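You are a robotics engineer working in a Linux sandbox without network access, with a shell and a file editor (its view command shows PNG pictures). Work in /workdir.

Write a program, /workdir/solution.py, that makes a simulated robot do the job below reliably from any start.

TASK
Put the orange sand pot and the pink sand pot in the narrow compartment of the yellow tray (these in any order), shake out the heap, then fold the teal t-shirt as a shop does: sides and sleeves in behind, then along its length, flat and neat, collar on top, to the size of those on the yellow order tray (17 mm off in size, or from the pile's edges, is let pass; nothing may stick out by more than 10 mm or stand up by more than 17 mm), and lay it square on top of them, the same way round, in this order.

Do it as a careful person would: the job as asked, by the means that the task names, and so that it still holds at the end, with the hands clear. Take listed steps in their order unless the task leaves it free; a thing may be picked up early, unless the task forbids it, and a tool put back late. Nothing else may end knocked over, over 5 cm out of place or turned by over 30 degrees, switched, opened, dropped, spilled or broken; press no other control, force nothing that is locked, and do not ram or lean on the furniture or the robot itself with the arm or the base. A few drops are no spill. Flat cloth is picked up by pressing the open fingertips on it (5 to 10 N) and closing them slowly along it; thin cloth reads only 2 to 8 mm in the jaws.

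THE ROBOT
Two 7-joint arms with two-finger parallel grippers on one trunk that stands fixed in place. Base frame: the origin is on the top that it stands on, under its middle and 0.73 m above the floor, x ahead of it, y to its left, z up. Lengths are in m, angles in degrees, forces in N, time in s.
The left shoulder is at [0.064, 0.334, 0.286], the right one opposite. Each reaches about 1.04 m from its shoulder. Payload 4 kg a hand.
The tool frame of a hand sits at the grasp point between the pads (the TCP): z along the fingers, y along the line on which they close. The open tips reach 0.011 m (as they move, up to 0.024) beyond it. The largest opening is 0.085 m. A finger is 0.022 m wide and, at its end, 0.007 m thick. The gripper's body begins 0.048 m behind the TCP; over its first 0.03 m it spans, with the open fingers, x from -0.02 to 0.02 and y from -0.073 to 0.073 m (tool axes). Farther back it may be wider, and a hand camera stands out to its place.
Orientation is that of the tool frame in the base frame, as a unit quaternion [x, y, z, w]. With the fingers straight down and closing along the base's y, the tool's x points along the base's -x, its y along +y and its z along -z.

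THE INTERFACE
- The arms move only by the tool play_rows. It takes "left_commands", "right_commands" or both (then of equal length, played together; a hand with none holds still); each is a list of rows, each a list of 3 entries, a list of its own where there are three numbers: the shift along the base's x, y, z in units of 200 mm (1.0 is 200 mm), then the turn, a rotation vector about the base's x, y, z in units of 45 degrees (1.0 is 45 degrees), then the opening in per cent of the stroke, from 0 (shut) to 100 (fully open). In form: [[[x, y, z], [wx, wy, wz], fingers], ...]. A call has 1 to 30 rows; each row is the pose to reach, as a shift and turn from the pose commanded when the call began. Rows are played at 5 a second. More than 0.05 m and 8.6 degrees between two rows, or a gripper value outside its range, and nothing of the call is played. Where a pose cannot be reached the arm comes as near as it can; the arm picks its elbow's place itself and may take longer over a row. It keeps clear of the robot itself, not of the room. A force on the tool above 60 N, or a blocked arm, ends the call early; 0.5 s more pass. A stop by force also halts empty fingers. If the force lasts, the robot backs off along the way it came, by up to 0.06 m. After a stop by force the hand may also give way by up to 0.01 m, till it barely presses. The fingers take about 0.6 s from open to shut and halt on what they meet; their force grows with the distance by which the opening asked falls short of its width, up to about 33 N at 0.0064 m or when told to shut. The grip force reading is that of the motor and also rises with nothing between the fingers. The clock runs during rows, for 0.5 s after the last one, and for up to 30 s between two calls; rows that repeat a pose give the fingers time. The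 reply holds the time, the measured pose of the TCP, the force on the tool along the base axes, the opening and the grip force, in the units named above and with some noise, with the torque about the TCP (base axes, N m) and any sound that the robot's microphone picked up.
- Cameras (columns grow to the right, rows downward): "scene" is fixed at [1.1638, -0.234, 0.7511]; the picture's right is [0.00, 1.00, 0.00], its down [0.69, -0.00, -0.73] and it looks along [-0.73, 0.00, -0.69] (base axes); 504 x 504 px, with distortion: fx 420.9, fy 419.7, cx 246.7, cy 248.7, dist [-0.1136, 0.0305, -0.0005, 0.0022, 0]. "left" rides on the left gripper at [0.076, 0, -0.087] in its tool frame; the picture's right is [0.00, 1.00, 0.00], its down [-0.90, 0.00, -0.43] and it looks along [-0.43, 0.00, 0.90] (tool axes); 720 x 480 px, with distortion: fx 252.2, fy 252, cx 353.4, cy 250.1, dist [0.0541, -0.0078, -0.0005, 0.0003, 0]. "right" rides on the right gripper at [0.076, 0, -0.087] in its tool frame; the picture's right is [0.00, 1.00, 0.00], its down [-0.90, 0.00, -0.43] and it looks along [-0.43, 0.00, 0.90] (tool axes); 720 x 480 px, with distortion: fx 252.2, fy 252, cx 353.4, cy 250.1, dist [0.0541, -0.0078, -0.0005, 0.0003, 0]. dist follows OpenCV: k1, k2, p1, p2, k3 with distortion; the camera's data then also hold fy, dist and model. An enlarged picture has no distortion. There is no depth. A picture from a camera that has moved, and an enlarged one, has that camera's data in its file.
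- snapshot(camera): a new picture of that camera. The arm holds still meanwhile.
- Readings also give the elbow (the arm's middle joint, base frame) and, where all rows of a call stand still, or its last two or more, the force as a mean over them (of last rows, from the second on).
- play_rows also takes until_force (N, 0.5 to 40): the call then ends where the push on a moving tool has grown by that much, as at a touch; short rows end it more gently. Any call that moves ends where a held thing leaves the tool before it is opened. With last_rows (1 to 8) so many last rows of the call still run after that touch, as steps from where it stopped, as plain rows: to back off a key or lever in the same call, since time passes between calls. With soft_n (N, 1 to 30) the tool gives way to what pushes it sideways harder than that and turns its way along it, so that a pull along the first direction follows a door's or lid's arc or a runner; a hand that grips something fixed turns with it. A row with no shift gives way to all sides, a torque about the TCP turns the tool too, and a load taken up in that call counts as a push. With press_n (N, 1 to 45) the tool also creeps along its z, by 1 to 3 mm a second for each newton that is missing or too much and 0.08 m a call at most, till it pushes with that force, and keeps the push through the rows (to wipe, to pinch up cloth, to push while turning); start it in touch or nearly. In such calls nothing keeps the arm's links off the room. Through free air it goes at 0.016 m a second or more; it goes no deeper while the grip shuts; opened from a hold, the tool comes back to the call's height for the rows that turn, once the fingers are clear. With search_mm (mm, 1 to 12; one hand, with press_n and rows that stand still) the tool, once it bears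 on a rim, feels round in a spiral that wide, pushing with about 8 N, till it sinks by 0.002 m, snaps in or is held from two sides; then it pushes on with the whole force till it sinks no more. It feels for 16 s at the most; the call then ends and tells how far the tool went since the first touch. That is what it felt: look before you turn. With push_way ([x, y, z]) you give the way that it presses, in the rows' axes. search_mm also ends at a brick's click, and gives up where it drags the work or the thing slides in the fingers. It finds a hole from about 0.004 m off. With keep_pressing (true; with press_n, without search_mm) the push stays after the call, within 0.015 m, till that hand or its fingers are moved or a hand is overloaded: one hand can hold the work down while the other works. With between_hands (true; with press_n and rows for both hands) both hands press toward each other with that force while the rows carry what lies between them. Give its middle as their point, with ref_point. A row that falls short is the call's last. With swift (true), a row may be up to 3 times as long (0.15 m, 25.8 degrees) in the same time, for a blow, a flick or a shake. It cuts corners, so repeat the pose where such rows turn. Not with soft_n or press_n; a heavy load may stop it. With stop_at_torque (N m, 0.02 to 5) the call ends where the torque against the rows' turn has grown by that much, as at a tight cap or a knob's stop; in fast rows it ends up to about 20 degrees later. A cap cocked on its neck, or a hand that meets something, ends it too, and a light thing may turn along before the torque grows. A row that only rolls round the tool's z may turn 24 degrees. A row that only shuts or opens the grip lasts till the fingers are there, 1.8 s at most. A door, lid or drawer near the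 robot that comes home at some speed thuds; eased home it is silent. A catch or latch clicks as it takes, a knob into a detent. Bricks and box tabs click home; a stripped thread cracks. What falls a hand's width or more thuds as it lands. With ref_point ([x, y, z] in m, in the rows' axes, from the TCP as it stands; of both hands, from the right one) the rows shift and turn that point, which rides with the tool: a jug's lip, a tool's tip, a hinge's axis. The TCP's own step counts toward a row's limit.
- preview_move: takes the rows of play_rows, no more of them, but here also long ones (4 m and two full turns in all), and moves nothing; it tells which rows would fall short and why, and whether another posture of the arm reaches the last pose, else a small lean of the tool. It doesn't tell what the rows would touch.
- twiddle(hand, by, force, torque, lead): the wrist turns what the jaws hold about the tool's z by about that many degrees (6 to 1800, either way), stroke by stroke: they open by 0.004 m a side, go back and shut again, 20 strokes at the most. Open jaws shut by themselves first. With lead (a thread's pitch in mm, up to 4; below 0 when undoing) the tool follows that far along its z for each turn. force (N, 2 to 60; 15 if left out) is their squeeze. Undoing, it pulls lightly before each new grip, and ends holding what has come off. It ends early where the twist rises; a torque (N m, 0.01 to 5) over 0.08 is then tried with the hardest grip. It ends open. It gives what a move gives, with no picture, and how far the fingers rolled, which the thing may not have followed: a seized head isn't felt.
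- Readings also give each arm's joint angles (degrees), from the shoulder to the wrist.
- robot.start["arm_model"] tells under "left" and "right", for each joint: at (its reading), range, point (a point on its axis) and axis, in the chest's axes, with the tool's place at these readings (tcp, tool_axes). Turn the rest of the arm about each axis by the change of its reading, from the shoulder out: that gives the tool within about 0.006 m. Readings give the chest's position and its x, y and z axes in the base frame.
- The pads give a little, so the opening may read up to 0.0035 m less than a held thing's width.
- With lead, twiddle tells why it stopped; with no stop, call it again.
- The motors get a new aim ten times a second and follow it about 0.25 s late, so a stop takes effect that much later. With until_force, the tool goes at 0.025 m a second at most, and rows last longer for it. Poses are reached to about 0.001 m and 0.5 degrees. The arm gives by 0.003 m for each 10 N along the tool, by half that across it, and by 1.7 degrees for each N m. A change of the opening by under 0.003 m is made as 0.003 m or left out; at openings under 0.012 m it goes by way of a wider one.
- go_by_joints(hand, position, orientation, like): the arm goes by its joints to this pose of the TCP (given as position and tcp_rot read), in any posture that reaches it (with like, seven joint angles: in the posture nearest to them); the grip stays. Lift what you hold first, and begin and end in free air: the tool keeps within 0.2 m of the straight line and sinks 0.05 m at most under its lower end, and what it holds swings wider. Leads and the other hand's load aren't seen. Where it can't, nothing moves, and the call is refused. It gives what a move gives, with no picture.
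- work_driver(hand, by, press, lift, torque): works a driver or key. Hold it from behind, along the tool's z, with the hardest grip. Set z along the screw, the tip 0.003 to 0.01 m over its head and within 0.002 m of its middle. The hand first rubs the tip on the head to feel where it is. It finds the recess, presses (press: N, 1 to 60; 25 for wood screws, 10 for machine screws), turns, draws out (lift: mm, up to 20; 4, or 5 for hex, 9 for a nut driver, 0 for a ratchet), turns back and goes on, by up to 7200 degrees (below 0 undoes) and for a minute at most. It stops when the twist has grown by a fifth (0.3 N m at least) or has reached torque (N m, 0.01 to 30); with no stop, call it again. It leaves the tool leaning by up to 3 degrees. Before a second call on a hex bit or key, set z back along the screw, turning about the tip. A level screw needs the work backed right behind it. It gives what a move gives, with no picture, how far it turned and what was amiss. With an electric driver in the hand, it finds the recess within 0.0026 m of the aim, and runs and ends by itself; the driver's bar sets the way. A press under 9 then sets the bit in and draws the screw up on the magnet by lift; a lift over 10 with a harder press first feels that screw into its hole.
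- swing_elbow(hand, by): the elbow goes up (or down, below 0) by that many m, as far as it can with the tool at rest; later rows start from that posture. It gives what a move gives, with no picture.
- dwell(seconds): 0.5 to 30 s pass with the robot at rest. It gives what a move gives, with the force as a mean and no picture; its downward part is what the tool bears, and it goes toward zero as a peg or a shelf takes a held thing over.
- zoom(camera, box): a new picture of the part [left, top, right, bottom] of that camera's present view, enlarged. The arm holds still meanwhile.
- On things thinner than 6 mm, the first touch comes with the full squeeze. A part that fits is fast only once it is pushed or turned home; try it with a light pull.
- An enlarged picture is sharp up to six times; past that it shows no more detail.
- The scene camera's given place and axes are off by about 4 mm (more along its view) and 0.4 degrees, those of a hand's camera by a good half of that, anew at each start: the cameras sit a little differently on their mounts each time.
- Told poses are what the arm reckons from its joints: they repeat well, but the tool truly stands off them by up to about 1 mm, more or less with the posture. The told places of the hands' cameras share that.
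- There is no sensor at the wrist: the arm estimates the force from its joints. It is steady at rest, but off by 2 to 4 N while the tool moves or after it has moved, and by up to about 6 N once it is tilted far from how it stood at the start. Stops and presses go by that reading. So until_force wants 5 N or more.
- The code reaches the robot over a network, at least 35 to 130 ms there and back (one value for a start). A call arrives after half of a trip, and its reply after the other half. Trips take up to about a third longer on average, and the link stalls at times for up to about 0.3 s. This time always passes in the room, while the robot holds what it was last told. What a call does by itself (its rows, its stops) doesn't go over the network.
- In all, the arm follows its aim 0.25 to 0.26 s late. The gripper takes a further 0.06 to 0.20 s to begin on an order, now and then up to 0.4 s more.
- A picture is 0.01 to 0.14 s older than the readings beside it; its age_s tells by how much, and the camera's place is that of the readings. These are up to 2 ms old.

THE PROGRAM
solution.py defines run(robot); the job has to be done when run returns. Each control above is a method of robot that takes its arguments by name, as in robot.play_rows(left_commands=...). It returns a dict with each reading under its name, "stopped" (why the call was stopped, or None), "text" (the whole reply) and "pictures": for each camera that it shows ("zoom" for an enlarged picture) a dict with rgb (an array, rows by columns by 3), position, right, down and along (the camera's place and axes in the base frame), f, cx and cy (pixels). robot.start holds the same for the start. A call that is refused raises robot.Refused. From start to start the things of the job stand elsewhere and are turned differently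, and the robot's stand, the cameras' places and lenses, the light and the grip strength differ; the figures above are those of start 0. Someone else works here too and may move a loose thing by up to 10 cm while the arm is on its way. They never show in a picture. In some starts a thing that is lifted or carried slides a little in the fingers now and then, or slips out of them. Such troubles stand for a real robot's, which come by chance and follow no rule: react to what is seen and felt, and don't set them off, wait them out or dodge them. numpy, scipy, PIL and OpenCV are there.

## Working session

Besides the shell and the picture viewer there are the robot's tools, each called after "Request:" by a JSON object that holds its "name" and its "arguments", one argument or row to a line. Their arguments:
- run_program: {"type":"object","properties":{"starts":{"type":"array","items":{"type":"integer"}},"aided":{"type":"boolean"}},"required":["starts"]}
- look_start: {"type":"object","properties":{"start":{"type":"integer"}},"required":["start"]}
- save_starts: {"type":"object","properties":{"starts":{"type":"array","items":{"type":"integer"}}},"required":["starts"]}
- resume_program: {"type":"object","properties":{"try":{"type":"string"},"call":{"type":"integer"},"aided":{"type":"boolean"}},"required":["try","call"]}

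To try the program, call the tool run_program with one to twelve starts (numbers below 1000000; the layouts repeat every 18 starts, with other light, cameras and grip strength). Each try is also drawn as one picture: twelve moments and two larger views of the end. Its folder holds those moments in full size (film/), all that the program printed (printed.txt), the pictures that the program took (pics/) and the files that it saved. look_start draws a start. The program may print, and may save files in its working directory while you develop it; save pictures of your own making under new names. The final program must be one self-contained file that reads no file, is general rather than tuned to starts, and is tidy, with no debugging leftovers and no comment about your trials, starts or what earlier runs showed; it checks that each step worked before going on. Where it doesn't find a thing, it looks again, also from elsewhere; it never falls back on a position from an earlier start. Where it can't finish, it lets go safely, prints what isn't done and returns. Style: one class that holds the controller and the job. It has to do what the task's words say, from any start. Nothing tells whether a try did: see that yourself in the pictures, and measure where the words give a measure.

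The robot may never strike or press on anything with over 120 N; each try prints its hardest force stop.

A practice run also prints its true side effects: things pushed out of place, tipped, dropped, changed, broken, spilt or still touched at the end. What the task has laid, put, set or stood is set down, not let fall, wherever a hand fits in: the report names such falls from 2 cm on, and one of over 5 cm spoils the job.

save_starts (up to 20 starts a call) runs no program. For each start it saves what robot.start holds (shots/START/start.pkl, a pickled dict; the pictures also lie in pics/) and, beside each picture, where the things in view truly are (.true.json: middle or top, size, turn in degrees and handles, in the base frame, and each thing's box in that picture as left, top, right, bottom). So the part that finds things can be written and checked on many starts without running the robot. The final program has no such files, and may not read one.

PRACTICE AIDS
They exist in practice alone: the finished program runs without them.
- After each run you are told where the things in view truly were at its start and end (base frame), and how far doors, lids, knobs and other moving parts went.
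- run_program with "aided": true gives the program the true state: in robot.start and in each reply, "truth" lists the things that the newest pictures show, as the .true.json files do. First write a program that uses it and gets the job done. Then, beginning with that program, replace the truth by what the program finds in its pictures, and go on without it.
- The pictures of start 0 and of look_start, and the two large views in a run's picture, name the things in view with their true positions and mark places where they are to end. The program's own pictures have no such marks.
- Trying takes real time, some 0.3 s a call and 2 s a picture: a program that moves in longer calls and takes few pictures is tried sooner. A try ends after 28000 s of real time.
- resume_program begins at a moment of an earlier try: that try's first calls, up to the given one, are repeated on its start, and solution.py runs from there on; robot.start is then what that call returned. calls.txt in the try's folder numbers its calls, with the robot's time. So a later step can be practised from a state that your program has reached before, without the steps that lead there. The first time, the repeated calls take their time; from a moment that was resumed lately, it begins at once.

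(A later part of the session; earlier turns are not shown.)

```bash
cd /workdir/dev; cat main.py
```

```text
"""Put the sand pots away, shake out the t-shirt, fold it and lay it on the pile.

Places on the table are complex numbers x + iy in the base frame. Places on the shirt are
complex too: the way down from the collar + i times the way across from its middle.
A hand's pose is [place of the fingertips, their height, yaw, lean, opening].
"""
from types import SimpleNamespace

import cv2
import numpy as np
from scipy.spatial.transform import Rotation

SIDE = {'left': 1, 'right': -1}
OTHER = {'left': 'right', 'right': 'left'}
SHOULDER = {'left': 0.064 + 0.334j, 'right': 0.064 - 0.334j}
SHOULDER_Z, UPPER_ARM, FOREARM, HAND, TIP = 0.286, 0.421, 0.314, 0.3335, 0.024
POSE_KEYS = ('at', 'z', 'yaw', 'lean', 'grip')

HALF_OUTLINE = np.array([0.012, 0.010 + 0.025j, 0.054j, 0.012 + 0.064j, 0.048 + 0.138j, 0.085 + 0.200j,
                         0.126 + 0.249j, 0.198 + 0.200j, 0.186 + 0.162j, 0.437 + 0.158j])
OUTLINE = np.r_[HALF_OUTLINE, HALF_OUTLINE[:0:-1].conj()]
BODY = OUTLINE[np.abs(OUTLINE.imag) < 0.17]
SLEEVE_TIP, HEM_CORNER = HALF_OUTLINE[6], HALF_OUTLINE[-1]
LENGTH = HEM_CORNER.real
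GRIPS = {'hem': (HEM_CORNER, -0.707 - 0.707j, 0.024), 'shoulders': (0.044 + 0.13j, 0.912 - 0.41j, 0.018)}

POT, TRAY_RIM, TRAY_FLOOR, NARROW_FROM_END, PILE_EDGE, PILE_TOP = 0.044, 0.016, 0.004, 0.045, 0.033, 0.046

CELL, MAP_CORNER, MAP_SHAPE = 0.002, -0.02 - 0.50j, (520, 500)
MAP = MAP_CORNER + CELL * (np.arange(MAP_SHAPE[0])[:, None] + 1j * np.arange(MAP_SHAPE[1]))
STRIP_TOP = 0.39 + 0.24j
STROKE, PINCH, FRICTION = 0.085, 40, 0.6
RIDGE = PINCH / 100 * STROKE / 2


class Failed(Exception):
    """The job cannot go on."""


class Slipped(Exception):
    """A step with the cloth went wrong, and may be tried again."""


def unit(v):
    return v / (np.abs(v) + 1e-12)


def degrees(v):
    return np.degrees(np.angle(v))


def cells(places, cell=CELL):
    q = (np.asarray(places) - MAP_CORNER) / cell
    return np.stack([q.imag, q.real], -1)


def places(pixels):
    pixels = np.asarray(pixels, float).reshape(-1, 2)
    return MAP_CORNER + (pixels[:, 1] + 1j * pixels[:, 0]) * CELL


def disc(radius):
    return cv2.getStructuringElement(cv2.MORPH_ELLIPSE, (2 * radius + 1, 2 * radius + 1))


class Job:
    def __init__(self, robot):
        self.robot = robot
        self.now = robot.start
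        self.grip = {hand: 100.0 for hand in SIDE}
        self.wood = {}
        self.tray = self.pile = None

    # ---------------------------------------------------------------- moving

    @staticmethod
    def rotation(yaw, lean):
        swing = Rotation.from_rotvec(np.radians([lean.imag, -lean.real, 0]))
        return swing * Rotation.from_euler('z', yaw.real, degrees=True) * Rotation.from_quat([0, 1, 0, 0])

    def tool(self, pose):
        turn = self.rotation(pose[2], pose[3])
        return np.array([pose[0].real, pose[0].imag, pose[1].real]) - turn.apply([0, 0, TIP]), turn

    def pose(self, hand):
        turn = Rotation.from_quat(self.now[hand + '_tcp_rot'])
        x, y, z = turn.apply([0, 0, 1])
        tip = np.array(self.now[hand + '_position']) + TIP * np.array([x, y, z])
        at = complex(tip[0], tip[1])
        lean = unit(complex(x, y)) * np.degrees(np.arccos(np.clip(-z, -1, 1)))
        yaw = -np.degrees((self.rotation(0, lean).inv() * turn).as_rotvec()[2])
        bearing = degrees(at - SHOULDER[hand])
        return np.array([at, tip[2], (yaw - bearing) % 360 + bearing, lean, self.grip[hand]])

    def holds(self, *hands):
        return all(0.0008 < self.now[hand + '_finger_gap'] < 0.02 for hand in hands)

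    @staticmethod
    def within_reach(hand, pose):
        """The pose, leant as little as the arm needs to get there."""
        at, z, lean = pose[0], pose[1].real, pose[3]
        leans = lean + unit(at - SHOULDER[hand]) * np.array(sorted(np.arange(-45, 90, 0.5), key=abs))
        tilt = np.radians(np.abs(leans))
        sideways = unit(leans) * np.sin(tilt)
        wrist = at - HAND * sideways - SHOULDER[hand]
        rise = z + HAND * np.cos(tilt) - SHOULDER_Z
        span = np.hypot(np.abs(wrist), rise)
        slope = np.arctan2(rise, np.abs(wrist)) - np.arccos(
            np.clip((FOREARM ** 2 + span ** 2 - UPPER_ARM ** 2) / (2 * FOREARM * span), -1, 1))
        bend = np.cos(slope) * (sideways / unit(wrist)).real - np.sin(slope) * np.cos(tilt)
        fine = (span > 0.254) & (span < 0.712) & (bend > np.cos(np.radians(109)))
        least = np.argmax(fine)
        bearing = degrees(wrist[least])
        return np.array([at, z, np.clip(pose[2].real, bearing + 10, bearing + 350), leans[least], pose[4]])

    def rows_between(self, start, end, step, turn):
        count = max(1, int(max(abs(end[hand][0] - start[hand][0]) for hand in end) / step))
        while count < 150:
            rows = {hand: [start[hand] + (end[hand] - start[hand]) * k / count for k in range(count + 1)] for hand in end}
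            rows = {hand: [r[0]] + [self.within_reach(hand, p) for p in r[1:-1]] + [r[-1]] for hand, r in rows.items()}
            tools = [[self.tool(p) for p in r] for r in rows.values()]
            if all(np.linalg.norm(b[0] - a[0]) <= step and np.degrees((b[1] * a[1].inv()).magnitude()) <= turn
                   for t in tools for a, b in zip(t, t[1:])):
                return {hand: r[1:] for hand, r in rows.items()}
            count += 1 + count // 12
        raise Failed('there is no smooth way for the arms')

    def move(self, *legs, step=0.047, rest=0, **options):
        """Play legs of the form {hand: {pose key: value}} in one go. True if the hands got there."""
        hands = [hand for hand in SIDE if any(hand in leg for leg in legs)]
        turn = 8.0
        if options.get('swift'):
            step, turn = 0.14, 24.0
        poses = {hand: self.pose(hand) for hand in hands}
        tracks = {hand: [pose] for hand, pose in poses.items()}
        for leg in legs:
            goals = {}
            for hand in hands:
                wish = leg.get(hand, {})
                goal = np.array([wish.get(key, value) for key, value in zip(POSE_KEYS, poses[hand])], complex)
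                if 'at' in wish:
                    goal[3] = wish.get('lean', 0)
                goals[hand] = self.within_reach(hand, goal) if 'at' in wish or 'z' in wish else goal
            for hand, rows in self.rows_between(poses, goals, leg.get('step', step), turn).items():
                tracks[hand] += rows
            poses = goals
        tracks = {hand: track + track[-1:] * rest for hand, track in tracks.items()}
        for first in range(0, len(tracks[hands[0]]) - 1, 30):
            commands = {hand + '_commands': self.commands(track[first:first + 31]) for hand, track in tracks.items()}
            self.now = self.robot.play_rows(**commands, **options)
            self.grip.update({hand: commands[hand + '_commands'][-1][2] for hand in hands})
            if self.now['stopped']:
                return False
        return all(np.linalg.norm((self.pose(hand) - poses[hand])[:2]) < 0.012 for hand in hands)

    def commands(self, track):
        origin, facing = self.tool(track[0])
        rows, last = [], np.zeros(3)
        for pose in track[1:]:
            place, turn = self.tool(pose)
            short = (turn * facing.inv()).as_rotvec()
            long = short * (1 - 2 * np.pi / max(np.linalg.norm(short), 1e-9))
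            last = min(short, long, key=lambda v: np.linalg.norm(v - last))
            rows.append([((place - origin) / 0.2).tolist(), (np.degrees(last) / 45).tolist(),
                         float(np.clip(pose[4].real, 0, 100))])
        return rows

    def ready(self, hand, yaw):
        """Go by the joints to a posture with the elbow on top, from which rows reach the whole table."""
        at, yaw = 0.45 + 0.27j * SIDE[hand], np.clip(yaw, 25, 335)
        bearing = degrees(at - SHOULDER[hand])
        like = [-SIDE[hand] * bearing, 13, 0, 93, 0, 75, SIDE[hand] * (180 + bearing - yaw)]
        self.now = self.robot.go_by_joints(hand=hand, position=[at.real, at.imag, 0.3], like=[float(q) for q in like],
                                           orientation=self.rotation(yaw, 0).as_quat().tolist())

    @staticmethod
    def aside(hand):
        return {hand: dict(at=0.40 + 0.34j * SIDE[hand], z=0.2)}

    @staticmethod
    def yaw_margin(hand, at, yaw):
        """Degrees that the wrist can still turn either way."""
        return 175 - abs(yaw - degrees(at - SHOULDER[hand]) - 180)

    def yaw_for(self, hand, at, closing):
        return max((degrees(closing) + 90 + 180 * k for k in (-1, 0, 1, 2)), key=lambda yaw: self.yaw_margin(hand, at, yaw))

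    @staticmethod
    def share(a, b):
        """Give two places to the hands so that the arms stay farthest apart."""
        def room(pair):
            arms = [SHOULDER[hand] + (at - SHOULDER[hand]) * np.linspace(0, 1, 25) for hand, at in zip(SIDE, pair)]
            return np.abs(arms[0][:, None] - arms[1]).min()
        return ('left', 'right') if room((a, b)) > room((b, a)) else ('right', 'left')

    def pair(self, middle, axis, z, **more):
        return {hand: dict(at=middle + side * axis / 2, z=z, **{k: v[hand] for k, v in more.items()})
                for hand, side in SIDE.items()}

    def swing(self, middle, axis, z, yaws, leans=None, start=None):
        """Legs that take both hands to middle +- axis / 2, turning them about each other."""
        start = start or {hand: dict(zip(POSE_KEYS, self.pose(hand))) for hand in SIDE}
        left, right = start['left'], start['right']
        middle0, axis0 = (left['at'] + right['at']) / 2, left['at'] - right['at']
        change = np.log(axis / axis0)
        leans = leans or {hand: 0 for hand in SIDE}
        return [self.pair(middle0 + f * (middle - middle0), axis0 * np.exp(f * change), left['z'] + f * (z - left['z']),
                          yaw={hand: (1 - f) * start[hand]['yaw'] + f * yaws[hand] for hand in SIDE},
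                          lean={hand: (1 - f) * start[hand].get('lean', 0) + f * leans[hand] for hand in SIDE})
                for f in np.linspace(0, 1, 2 + int(abs(change.imag) / 0.26))[1:]]

    @staticmethod
    def laying_curve(length):
        """(way on, height) pairs along which cloth that hangs this far down lies down just taut."""
        heights = length * np.array([0.93, 0.8, 0.55, 0.3, 0.1])
        lying = length + FRICTION * heights - np.sqrt((length + FRICTION * heights) ** 2 - length ** 2 + heights ** 2)
        return [(0.0, length)] + list(zip(lying * (1 + FRICTION * np.arccosh(1 + heights / (FRICTION * lying))), heights))

    # ---------------------------------------------------------------- seeing

    def look(self, hand, at, height=0.43, lean=0.0):
        """A picture of the table round a place, free of the fingers."""
        tilt = np.radians(lean)
        camera = 0.076 * np.cos(tilt) - 0.111 * np.sin(tilt)
        middle = (height + 0.111) * (np.tan(tilt + 0.337) + np.tan(tilt - 0.576)) / 2
        if not self.holds(OTHER[hand]):
            self.move(self.aside(OTHER[hand]))
        self.move({hand: dict(at=at - camera - middle, z=height, yaw=180, lean=lean, grip=100)}, rest=1)
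        return self.picture(hand)

    def picture(self, hand, down=0.12):
        """A picture from a hand, its colours balanced so that the table is grey. More down shows the fingers."""
        camera = self.robot.start['pictures'][hand]
        f, cx, cy = camera['f'], camera['cx'], camera['cy']
        top, bottom = max(0, int(cy + (down - 1.12) * f)), int(cy + down * f)
        half = 0.75 * (bottom - top)
        picture = self.robot.zoom(camera=hand, box=[int(cx - half), top, int(cx + half), bottom])['pictures']['zoom']
        picture = dict(picture, rgb=cv2.GaussianBlur(np.asarray(picture['rgb'], np.float32), (0, 0), 0.8))
        if hand not in self.wood:
            view = self.top_view(picture, 0)
            colours = view[view[..., 0] > 10]
            self.wood[hand] = np.median(colours / colours[:, :1], axis=0)
        return dict(picture, rgb=picture['rgb'] / self.wood[hand])

    @staticmethod
    def top_view(picture, z, spots=MAP):
        """What a picture shows of a level plane, as a map; black where it shows nothing."""
        rays = np.stack([spots.real, spots.imag, np.full(spots.shape, z)], -1) - picture['position']
        depth = np.maximum(rays @ picture['along'], 1e-3)
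        columns = picture['cx'] + picture['f'] * (rays @ picture['right']) / depth
        rows = picture['cy'] + picture['f'] * (rays @ picture['down']) / depth
        return cv2.remap(picture['rgb'], columns.astype(np.float32), rows.astype(np.float32), cv2.INTER_LINEAR)

    @staticmethod
    def teal(view):
        red, green, blue = cv2.split(view)
        return ((green > 1.42 * red) & (blue < 1.7 * green) & (green > 20)).astype(np.uint8)

    @staticmethod
    def largest(mask):
        """The largest patch of a mask, with its holes filled."""
        contours = cv2.findContours(mask, cv2.RETR_EXTERNAL, cv2.CHAIN_APPROX_NONE)[0]
        patch = np.zeros_like(mask)
        return cv2.drawContours(patch, [max(contours, key=cv2.contourArea)], -1, 1, -1) if contours else patch

    @staticmethod
    def paint(canvas, polygon, value, cell=CELL):
        return cv2.fillPoly(canvas, [np.round(cells(polygon, cell) * 16).astype(np.int32)], value, shift=4)

    @staticmethod
    def unfolded(fit, points):
        """Table places of points on the shirt. A fit is [x, y, turn] + [fold's normal, its offset, x, y near it]."""
        return complex(fit[0], fit[1]) + (points - LENGTH / 2) * np.exp(1j * fit[2])

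    @staticmethod
    def past_fold(fit, points):
        return ((points - complex(fit[5], fit[6])) / np.exp(1j * fit[3])).real - fit[4]

    def mirrored(self, fit, points):
        return points - 2 * np.exp(1j * fit[3]) * self.past_fold(fit, points)

    def silhouette(self, fit, shape, cell):
        """The fitted shirt as a map: 1 where it has only a sleeve, 3 where it has its body."""
        canvas = np.zeros(shape, np.uint8)
        for outline, value in ((OUTLINE, 1), (BODY, 3)):
            flat = self.unfolded(fit, outline)
            self.paint(canvas, flat, value, cell)
            if len(fit) > 3:
                self.paint(canvas, self.mirrored(fit, flat), value, cell)
        if len(fit) > 3:
            beyond = complex(fit[5], fit[6]) + np.exp(1j * fit[3]) * (fit[4] + np.array([-1j, 1j, 1 + 1j, 1 - 1j]))
            self.paint(canvas, beyond, 0, cell)
        return canvas

    def best_fit(self, shirt, seeds, count):
        """Refine the most promising seeds. Gives the best (overlap, fit); a hidden sleeve costs little."""
        cloth = shirt.mask[::2, ::2].copy()
        bare = 2 * (shirt.seen[::2, ::2] & (1 - cloth))
        area = cv2.countNonZero(cloth)

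        def overlap(fit):
            drawn = self.silhouette(fit, cloth.shape, 2 * CELL)
            both, total, missing = (cv2.countNonZero(m) for m in (drawn & cloth, drawn, drawn & bare))
            return both / (area + missing + 0.3 * (total - both - missing))
< truncated lines 305-315 >
...ial in (fit + step * way, fit - step * way):
                            score = overlap(trial)
                            if score > best:
                                fit, best = trial, score
            return best, fit

        return max(map(refine, sorted(seeds, key=overlap)[-count:]), key=lambda result: result[0])

    def fit_outline(self, shirt):
        """The best (overlap, fit) of the shirt's outline, lying flat or with one fold."""
        middle, turns = shirt.points.mean(), np.radians(np.arange(0, 360, 10))
        fits = [self.best_fit(shirt, [[middle.real, middle.imag, turn] for turn in turns], 4)]
        hull = places(cv2.approxPolyDP(cv2.convexHull(cv2.findNonZero(shirt.mask)), 5, True))
        for a, b in sorted(zip(hull, np.roll(hull, 1)), key=lambda edge: -abs(edge[0] - edge[1]))[:4]:
            near, normal = (a + b) / 2, 1j * unit(a - b)
            normal *= np.sign(((near - middle) / normal).real)
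            local, seeds = (hull - near) / normal, []
            for turn in turns:
                shape = (OUTLINE - LENGTH / 2) * np.exp(1j * turn) / normal
                for along in (local.imag.min() - shape.imag.min(), local.imag.max() - shape.imag.max()):
                    for back in (0, 0.03):
                        at = near + normal * complex(local.real.min() - shape.real.min() - back, along)
                        seeds.append([at.real, at.imag, turn, np.angle(normal), -0.008, near.real, near.imag])
            fits.append(self.best_fit(shirt, seeds, 3))
        return max(fits, key=lambda result: result[0] + 0.03 * (len(result[1]) == 3))

    def shirt_in(self, picture, z):
        view = self.top_view(picture, z)
        seen = (view.sum(-1) > 10).astype(np.uint8)
        size = self.pile.size / 2 + 0.012 + 0.012j
        corners = self.pile.at + self.pile.collar * np.array([size, size.conjugate(), -size, -size.conjugate()])
        for parallax in (0, 0.04):
            self.paint(seen, corners + parallax * unit(self.pile.at - complex(*picture['position'][:2])), 0)
        teal = self.teal(view) & seen
        mask = cv2.morphologyEx(self.largest(cv2.morphologyEx(teal, cv2.MORPH_CLOSE, disc(2))), cv2.MORPH_OPEN, disc(1))
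        if mask.sum() * CELL ** 2 < 0.008:
            return None
        printed = cv2.erode(mask, disc(3)) & (1 - teal) & (view[..., 0] > 0.7 * np.median(view[..., 0][seen > 0]))
        return SimpleNamespace(view=view, mask=mask, seen=seen, points=places(cv2.findNonZero(mask)),
                               printed=places(cv2.findNonZero(printed)) if printed.sum() * CELL ** 2 > 0.0008 else None)

    def see_shirt(self, hand='right', at=0.36 + 0j, z=0.005):
        """Find the shirt on the table, looking again from elsewhere until all of it is in view."""
        others = [0.36 - 0.17j, 0.36 + 0.12j, 0.55 + 0.05j]
        shirt = None
        while others:
            shirt = self.shirt_in(self.look(hand, at), z) or shirt
            if shirt is None:
                at = others.pop(0)
                continue
            cut = cv2.dilate(shirt.mask, disc(2)) & (shirt.view.sum(-1) <= 10)
            if cut.sum() < 30 or len(others) < 3:
                break
            others.pop()
            at += 0.07 * unit(places(cv2.findNonZero(cut)).mean() - at)
        if shirt is None:
            raise Failed('the t-shirt is nowhere to be seen')
        return shirt

    # ---------------------------------------------------------------- cloth

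    def pinch(self, spots, floor=0.0, opening=PINCH, afresh=True):
        """Pinch up cloth. spots: {hand: {at, yaw, inward}}."""
        for hand, spot in spots.items():
            if afresh and not self.holds(OTHER[hand]):
                self.ready(hand, spot['yaw'])
        for attempt in range(3):
            spots = {hand: {**spot, 'at': spot['at'] + (0.007 * spot['inward'] if attempt else 0)} for hand, spot in spots.items()}
            above = {hand: dict(spot, z=floor + (0.05 if attempt else 0.11), grip=opening + 8 * attempt) for hand, spot in spots.items()}
            if not (self.move(above) or self.move(above)):
                break
            self.move({hand: dict(spot, z=floor + 0.005) for hand, spot in spots.items()})
            self.move({hand: {} for hand in spots}, rest=2, press_n=7)
            self.move({hand: dict(grip=0) for hand in spots}, press_n=7)
            spots = {hand: spot for hand, spot in spots.items() if not self.holds(hand)}
            if not spots:
                return
        raise Slipped('the cloth could not be pinched up')

    def carry(self, *legs, **options):
        """Move with cloth in hand, and make sure that it is still there."""
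        hands = [hand for hand in SIDE if self.grip[hand] == 0]
        self.move(*legs, **options)
        if self.now['stopped'] or not self.holds(*hands):
            raise Slipped('the cloth slipped or caught on the way')

    def release(self, *hands, opening=PINCH):
        self.move({hand: dict(grip=opening) for hand in hands})
        self.withdraw(*hands)

    def withdraw(self, *hands):
        poses = {hand: self.pose(hand) for hand in hands}
        clear = {hand: dict(at=p[0] - 0.09 * unit(p[3]) * np.sin(np.radians(abs(p[3]))), z=p[1] + 0.09, lean=p[3])
                 for hand, p in poses.items()}
        for attempt in range(3):
            if self.move(clear):
                break

    @staticmethod
    def tip_spot(shirt, tip):
        """Where to pinch a tip of the cloth, and the way inward from there."""
        inward = unit(shirt.points[np.abs(shirt.points - tip) < 0.06].mean() - tip)
        return dict(at=shirt.points[np.abs(shirt.points - tip - 0.026 * inward) < 0.016].mean(), inward=inward)

    def flap_spot(self, shirt):
        """Where to pinch the flap that sticks out most from the bulk of the cloth."""
        depth = cv2.distanceTransform(shirt.mask, cv2.DIST_L2, 5)
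        radius = 0.65 * depth.max()
        beyond = (cv2.distanceTransform((depth < radius).astype(np.uint8), cv2.DIST_L2, 5) - radius) * shirt.mask
        beyond[:int(cells(0.11)[1])] = beyond[int(cells(0.64)[1]):] = 0
        flap = self.largest((beyond > min(3, beyond.max() / 2)).astype(np.uint8))
        return self.tip_spot(shirt, places(cv2.minMaxLoc(beyond * flap)[3])[0])

    def take_ends(self, shirt):
        """Take the heap by a tip, draw it out over the table, and take its other end too."""
        spot = self.flap_spot(shirt)
        hand = 'left' if 0.27 < abs(spot['at'] - SHOULDER['left']) < 0.66 else 'right'
        other, way = OTHER[hand], 1j * SIDE[hand]
        self.move(self.aside(other))
        self.pinch({hand: dict(spot, yaw=self.yaw_for(hand, spot['at'], spot['inward']))})
        start = 0.37 - 0.25 * way
        self.carry({hand: dict(at=(spot['at'] + 0.37) / 2, z=0.28)}, {hand: dict(at=start, z=0.53)})
        self.carry(*[{hand: dict(at=start + (on + 0.03) * way, z=z)} for on, z in self.laying_curve(0.49)],
                   {hand: dict(at=start + 0.53 * way, z=0.015)})
        shirt = self.see_shirt(other, 0.36 - 0.08 * way)
        spot = self.tip_spot(shirt, shirt.points[np.argmax(np.abs(shirt.points - self.pose(hand)[0]))])
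        self.pinch({other: dict(spot, yaw=self.yaw_for(other, spot['at'], spot['inward']))})

    def take_sleeves(self, shirt, fit):
        """Take both sleeves, if they lie well apart."""
        tips = self.unfolded(fit, np.array([SLEEVE_TIP, SLEEVE_TIP.conjugate()]))
        if len(fit) > 3:
            tips = np.where(self.past_fold(fit, tips) > 0, self.mirrored(fit, tips), tips)
        spots = [self.tip_spot(shirt, shirt.points[np.argmin(np.abs(shirt.points - tip))]) for tip in tips]
        if abs(spots[0]['at'] - spots[1]['at']) < 0.25:
            return False
        self.pinch({hand: dict(spot, yaw=self.yaw_for(hand, spot['at'], spot['inward']))
                    for hand, spot in zip(self.share(spots[0]['at'], spots[1]['at']), spots)})
        return True

    def shake_out(self):
        """Lift what both hands hold, shake it and lay it down."""
        span = np.clip(abs(self.pose('left')[0] - self.pose('right')[0]), 0.16, 0.47)
        self.carry(*self.swing(0.46, 1j * span, 0.40, {hand: self.pose(hand)[2] for hand in SIDE}))
        self.carry(*[self.pair(0.46 + ahead, 1j * span, z) for ahead, z in [(0.03, 0.46), (0.03, 0.46), (0, 0.38), (0, 0.38)] * 2],
                   swift=True)
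        self.lay(0.26, -1, 1j * span, 0.32, slip=0.04)

    def lay(self, end, way, axis, length, slip=0.02, clear=0.025, level=0.0, **more):
        """Lay down what hangs from both hands, drawing it along a way until the hands are at end."""
        touch = end - way * (length + slip)
        self.carry(self.pair(touch - way * 1.5 * clear, axis, level + length + clear, **more), rest=2)
        legs = [self.pair(touch + way * (on + slip * min(1, 3 * on / length)), axis, level + z, **more)
                for on, z in self.laying_curve(length)]
        self.carry(*legs, self.pair(end, axis, level + 0.006, **more), step=0.04)
        self.release(*SIDE)

    def grab_spot(self, shirt, fit, point, inward, inset, corner):
        """Where a point of the outline lies, if it can be pinched there alone; else None."""
        flat = self.unfolded(fit, np.array([point, point + inward * inset]))
        if len(fit) > 3:
            other = self.mirrored(fit, flat)
            layers = cv2.pointPolygonTest(cells(self.unfolded(fit, OUTLINE)).astype(np.float32), cells(other[1]).tolist(), True)
            if layers * CELL > -0.02:
                return None
            if self.past_fold(fit, flat[1]) > 0:
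                flat = other
        inward = unit(flat[1] - flat[0])
        local = (shirt.points - flat[0]) / inward
        near = local[np.abs(local) < 0.06] if corner else local[(np.abs(local.imag) < 0.008) & (np.abs(local.real) < 0.09)]
        if len(near) < 10 or abs(near.real.min()) > (0.04 if corner or len(fit) > 3 else 0.075):
            return None
        edge = near[near.real < near.real.min() + 0.004].mean()
        return dict(at=flat[0] + inward * (edge + inset - 0.002), inward=inward)

    def hang_and_lay(self, shirt, fit, edge):
        """Hang the shirt by its hem or its shoulders and lay it down along x, face up.

        Gives the fit that it should have then, or None if that edge can't be had.
        """
        point, inward, inset = GRIPS[edge]
        spots = [self.grab_spot(shirt, fit, p, i, inset, edge == 'hem')
                 for p, i in ((point, inward), (np.conj(point), np.conj(inward)))]
        if None in spots:
            return None
        hands = self.share(spots[0]['at'], spots[1]['at'])
        spots = dict(zip(hands, spots))
        held = point + inward * inset
        axis = spots['left']['at'] - spots['right']['at']
        turn, yaws = degrees(1j / axis), {}
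        for hand, spot in spots.items():
            twist = (degrees(1j * axis / spot['inward']) + 90) % 180 - 90
            ends = [x + 1j * held.imag * SIDE[hand] for x in (0.15, 0.65)]
            spot['yaw'] = max((degrees(spot['inward']) + 90 + 180 * k for k in (-1, 0, 1, 2)), key=lambda yaw: min(
                [self.yaw_margin(hand, spot['at'], yaw)] + [self.yaw_margin(hand, at, yaw + turn + twist) for at in ends]))
            yaws[hand] = spot['yaw'] + turn + twist
        self.pinch(spots)
        axis = 2j * held.imag
        length = max(held.real, LENGTH - held.real)
        self.carry(*self.swing(0.40, axis, length + 0.04, yaws), rest=1)
        print_may_be_covered = len(fit) > 3 and edge == 'hem'
        down = SIDE[hands[0]] * (1 if shirt.printed is not None or print_may_be_covered else -1)
        way = down if edge == 'hem' else -down
        middle = min(0.355, self.tray.near - 0.012 - LENGTH / 2) - (0.035j if way > 0 else 0.01j)
        self.lay(middle + way * (length - LENGTH / 2), way, axis, length, **(dict(slip=0.0, clear=0.015) if way > 0 else {}))
        return [middle.real, middle.imag, np.angle(down)]

    @staticmethod
    def extent(points, origin, way):
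        """How far the cloth reaches back and forth along a line."""
        local = (points - origin) / way
        on = local.real[np.abs(local.imag) < 0.004]
        return np.array([on.min() - CELL / 2, on.max() + CELL / 2]) if len(on) else np.zeros(2)

    def lies_open(self, shirt, fit, leeway):
        """Whether the shirt lies face up along x, with no part of its body turned under."""
        if len(fit) > 3 or shirt.printed is None or abs(np.sin(fit[2])) > 0.3:
            return False
        down, middle = np.exp(1j * fit[2]), complex(fit[0], fit[1])
        short = [LENGTH - np.interp(abs(across), HALF_OUTLINE.imag[:7], HALF_OUTLINE.real[:7])
                 - np.ptp(self.extent(shirt.points, middle + 1j * across * down, down)) for across in (-0.09, 0, 0.09)]
        narrow = [2 * HEM_CORNER.imag - np.ptp(self.extent(shirt.points, middle + on * down, 1j * down)) for on in (0.06, 0.16)]
        self.log('open?', np.round(short, 3), np.round(narrow, 3))
        return np.abs(short + narrow).max() < leeway and ((shirt.printed.mean() - middle) / down).real < 0

    def spread(self):
        """Work the shirt until it lies open. Gives what is seen of it, and its fit."""
        expected, passes = None, []
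        for attempt in range(self.V['rounds']):
            shirt = self.see_shirt()
            score, fit = self.best_fit(shirt, [expected], 1) if expected else (0, None)
            if score < 0.8:
                score, fit = self.fit_outline(shirt)
            self.note(shirt, score, fit)
            if passes[-1:] == ['shoulders'] and score > 0.85 and self.lies_open(shirt, fit, 0.02 + 0.006 * passes.count('shoulders')):
                return shirt, fit
            if attempt == self.V['rounds'] - 1:
                break
            known = score > 0.8 + 0.06 * (len(fit) > 3) and len(passes) < 6
            edges = ['shoulders'] if passes[-1:] == ['hem'] and shirt.printed is not None else ['hem', 'shoulders']
            expected = None
            try:
                for edge in edges if known else ():
                    expected = self.hang_and_lay(shirt, fit, edge)
                    if expected:
                        passes.append(edge)
                        break
                else:
                    if not (known and 'sleeves' not in passes and self.take_sleeves(shirt, fit)):
                        passes, known = [], False
                        self.take_ends(shirt)
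                    passes += ['sleeves'] * known
                    self.shake_out()
            except Slipped as trouble:
                self.log('slipped', trouble)
                self.let_go()
        raise Failed('the t-shirt would not lie open')

    def let_go(self):
        """Lower whatever the hands hold and open them."""
        hands = [hand for hand in SIDE if self.grip[hand] == 0]
        if hands:
            self.release(*hands)
```

```bash
cd /workdir/dev; sed -n 298,322p main.py; echo ------; cat tray.py
```

```text
        bare = 2 * (shirt.seen[::2, ::2] & (1 - cloth))
        area = cv2.countNonZero(cloth)

        def overlap(fit):
            drawn = self.silhouette(fit, cloth.shape, 2 * CELL)
            both, total, missing = (cv2.countNonZero(m) for m in (drawn & cloth, drawn, drawn & bare))
            return both / (area + missing + 0.3 * (total - both - missing))

        def refine(fit):
            fit, best = np.array(fit), overlap(fit)
            axes = np.eye(len(fit))[:5] * np.array([1, 1, 5, 5, 1, 0, 0])[:len(fit)]
            ways = list(axes) + [a + sign * b for i, a in enumerate(axes) for b in axes[:i] for sign in (1, -1)]
            for step in (0.012, 0.005, 0.002):
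                before = 0
                while best > before:
                    before = best
                    for way in ways:
                        for trial in (fit + step * way, fit - step * way):
                            score = overlap(trial)
                            if score > best:
                                fit, best = trial, score
            return best, fit

        return max(map(refine, sorted(seeds, key=overlap)[-count:]), key=lambda result: result[0])

------

    # ---------------------------------------------------------------- tray and pots

    @staticmethod
    def blueness(view):
        return np.where(view.sum(-1) > 10, view[..., 2] / (view[..., 0] + 1), 1)

    @staticmethod
    def box(points, way):
        """Middle and size of the box round some points, along a way and across it."""
        local = points / way
        low, high = (complex(f(local.real), f(local.imag)) for f in (np.min, np.max))
        return (low + high) / 2 * way, high - low + CELL * (0.5 + 0.5j)

    def tray_in(self, picture):
        """The tray and the pile on it, if a picture shows all of both."""
        view = self.top_view(picture, TRAY_RIM)
        tray = self.largest((self.blueness(view) < 0.72).astype(np.uint8))
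        top = self.teal(self.top_view(picture, PILE_EDGE)) & cv2.dilate(tray, disc(3))
        pile = self.largest(top)
        if pile.sum() * CELL ** 2 < 0.02 or (cv2.dilate(tray, disc(1)) & (view.sum(-1) <= 10)).any():
            return None
        corners = places(cv2.boxPoints(cv2.minAreaRect(cv2.findNonZero(tray))))
        way = unit(max(corners[1:3] - corners[:2], key=abs))
        middle, size = self.box(places(cv2.findNonZero(tray)), way)
        at, extent = self.box(places(cv2.findNonZero(pile)), way)
        way *= np.sign(((at - middle) / way).real)
        printed = places(cv2.findNonZero(pile & (1 - top))).mean()
        return (SimpleNamespace(at=middle, way=way, size=size, near=corners.real.min(),
                                narrow=middle - way * (size.real / 2 - NARROW_FROM_END)),
                SimpleNamespace(at=at, size=extent, top=PILE_TOP, collar=way * np.sign(((at - printed) / way).real)))

    def lids_in(self, picture):
        """Where a picture shows the white lids of upright pots."""
        view = self.top_view(picture, POT)
        blue, seen = self.blueness(view), view[..., 0] > 10
        white = (blue > 1.22) & (blue < 1.85) & (view[..., 0] > 0.45 * np.median(view[..., 0][seen]))
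        radius = np.hypot(*np.mgrid[-16:17, -16:17]) * CELL / (POT / 2)
        core, lid, round_it = (cv2.filter2D(mask.astype(np.float32), -1, part / part.sum()) for mask, part in (
            (white, radius < 0.85), (white, radius < 1.1), (white | ~seen, (radius > 1.2) & (radius < 1.45))))
        count, patches = cv2.connectedComponents(((core > 0.93) & (round_it < 0.4)).astype(np.uint8))
        fits = [(lid - 0.5 * round_it) * (patches == k) for k in range(1, count)]
        return [places(np.argwhere(fit > fit.max() - 0.04)[:, ::-1]).mean() for fit in fits]

    def see_tray(self):
        """Find the tray and the pile, looking again from elsewhere if need be. Gives the picture."""
        for at in (self.tray.at - 0.05 if self.tray else 0.69 - 0.16j, 0.6 - 0.2j, 0.72 - 0.02j, 0.55 + 0.1j):
            picture = self.look('right', at, 0.40, 10)
            found = self.tray_in(picture)
            if found:
                self.tray, self.pile = found
                return picture
        raise Failed('the yellow tray with its pile is nowhere to be seen')

    def stowed(self, lid):
        local = (lid - self.tray.narrow) / self.tray.way
        return abs(local.real) < NARROW_FROM_END - 0.02 and abs(local.imag) < self.tray.size.imag / 2 - 0.015

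    def put_pots(self):
        for attempt in range(10):
            lids = self.lids_in(self.see_tray())
            stowed = [lid for lid in lids if self.stowed(lid)]
            if len(stowed) == 2:
                return
            loose = [lid for lid in lids if not self.stowed(lid)]
            for at in (0.48 - 0.2j, 0.5 - 0.36j, 0.45 + 0.1j):
                loose = loose or [lid for lid in self.lids_in(self.look('right', at)) if not self.stowed(lid)]
            if not loose:
                raise Failed('a sand pot is nowhere to be seen')
            inward = 1j * self.tray.way * np.sign((1j * self.tray.way).real)
            mouth = self.tray.narrow - inward * (self.tray.size.imag / 2 + POT)
            slot = self.tray.narrow + inward * 0.045 * (-1 if any(((lid - self.tray.narrow) / inward).real > 0 for lid in stowed) else 1)
            if self.take_pot(min(loose, key=lambda lid: abs(lid - mouth)), inward):
                self.set_pot(mouth, slot, inward)
        raise Failed('the sand pots are not both in the narrow compartment')

    def take_pot(self, at, closing):
        """Come down round a pot in steps, making sure after each that it still stands there."""
        yaw = degrees(closing) + 90
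        for z, leeway in ((0.12, 0.05), (POT + 0.012, 0.01), (0.011, 0.008)):
            self.move({'right': dict(at=at, z=z, yaw=yaw, grip=90)}, **(dict(until_force=7) if z < POT else dict(rest=1)))
            if self.now['stopped']:
                break
            lids = sorted(self.lids_in(self.picture('right', 0.6)), key=lambda lid: abs(lid - at))
            if not lids or abs(lids[0] - at) > leeway or self.stowed(lids[0]):
                break
            at = lids[0]
            if z > 0.1 and len(lids) > 1 and abs(lids[1] - at) < 0.11 and not self.stowed(lids[1]):
                yaw = (degrees(lids[1] - at) - 45) % 180 + 45
        else:
            self.move({'right': dict(grip=0)})
            if abs(self.now['right_finger_gap'] - POT) < 0.006:
                return True
            self.move({'right': dict(grip=90)})
        self.move({'right': dict(z=0.12)})
        return False

    def set_pot(self, mouth, slot, along):
        """Carry the pot just clear of the rim into the compartment, and set it down."""
        grasp = self.pose('right')[1].real
        self.move({'right': dict(z=grasp + 0.006)}, {'right': dict(at=mouth, z=grasp + 0.008, yaw=degrees(along) + 90)},
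                  {'right': dict(z=grasp + TRAY_RIM + 0.009)}, step=0.03)
        if self.now['right_finger_gap'] > POT / 2:
            self.move({'right': dict(at=slot)}, step=0.03)
        if self.now['right_finger_gap'] > POT / 2:
            self.move({'right': dict(z=grasp + TRAY_FLOOR - 0.001)}, until_force=15)
        self.move({'right': dict(grip=72)})
        self.move({'right': dict(z=0.12)})
```

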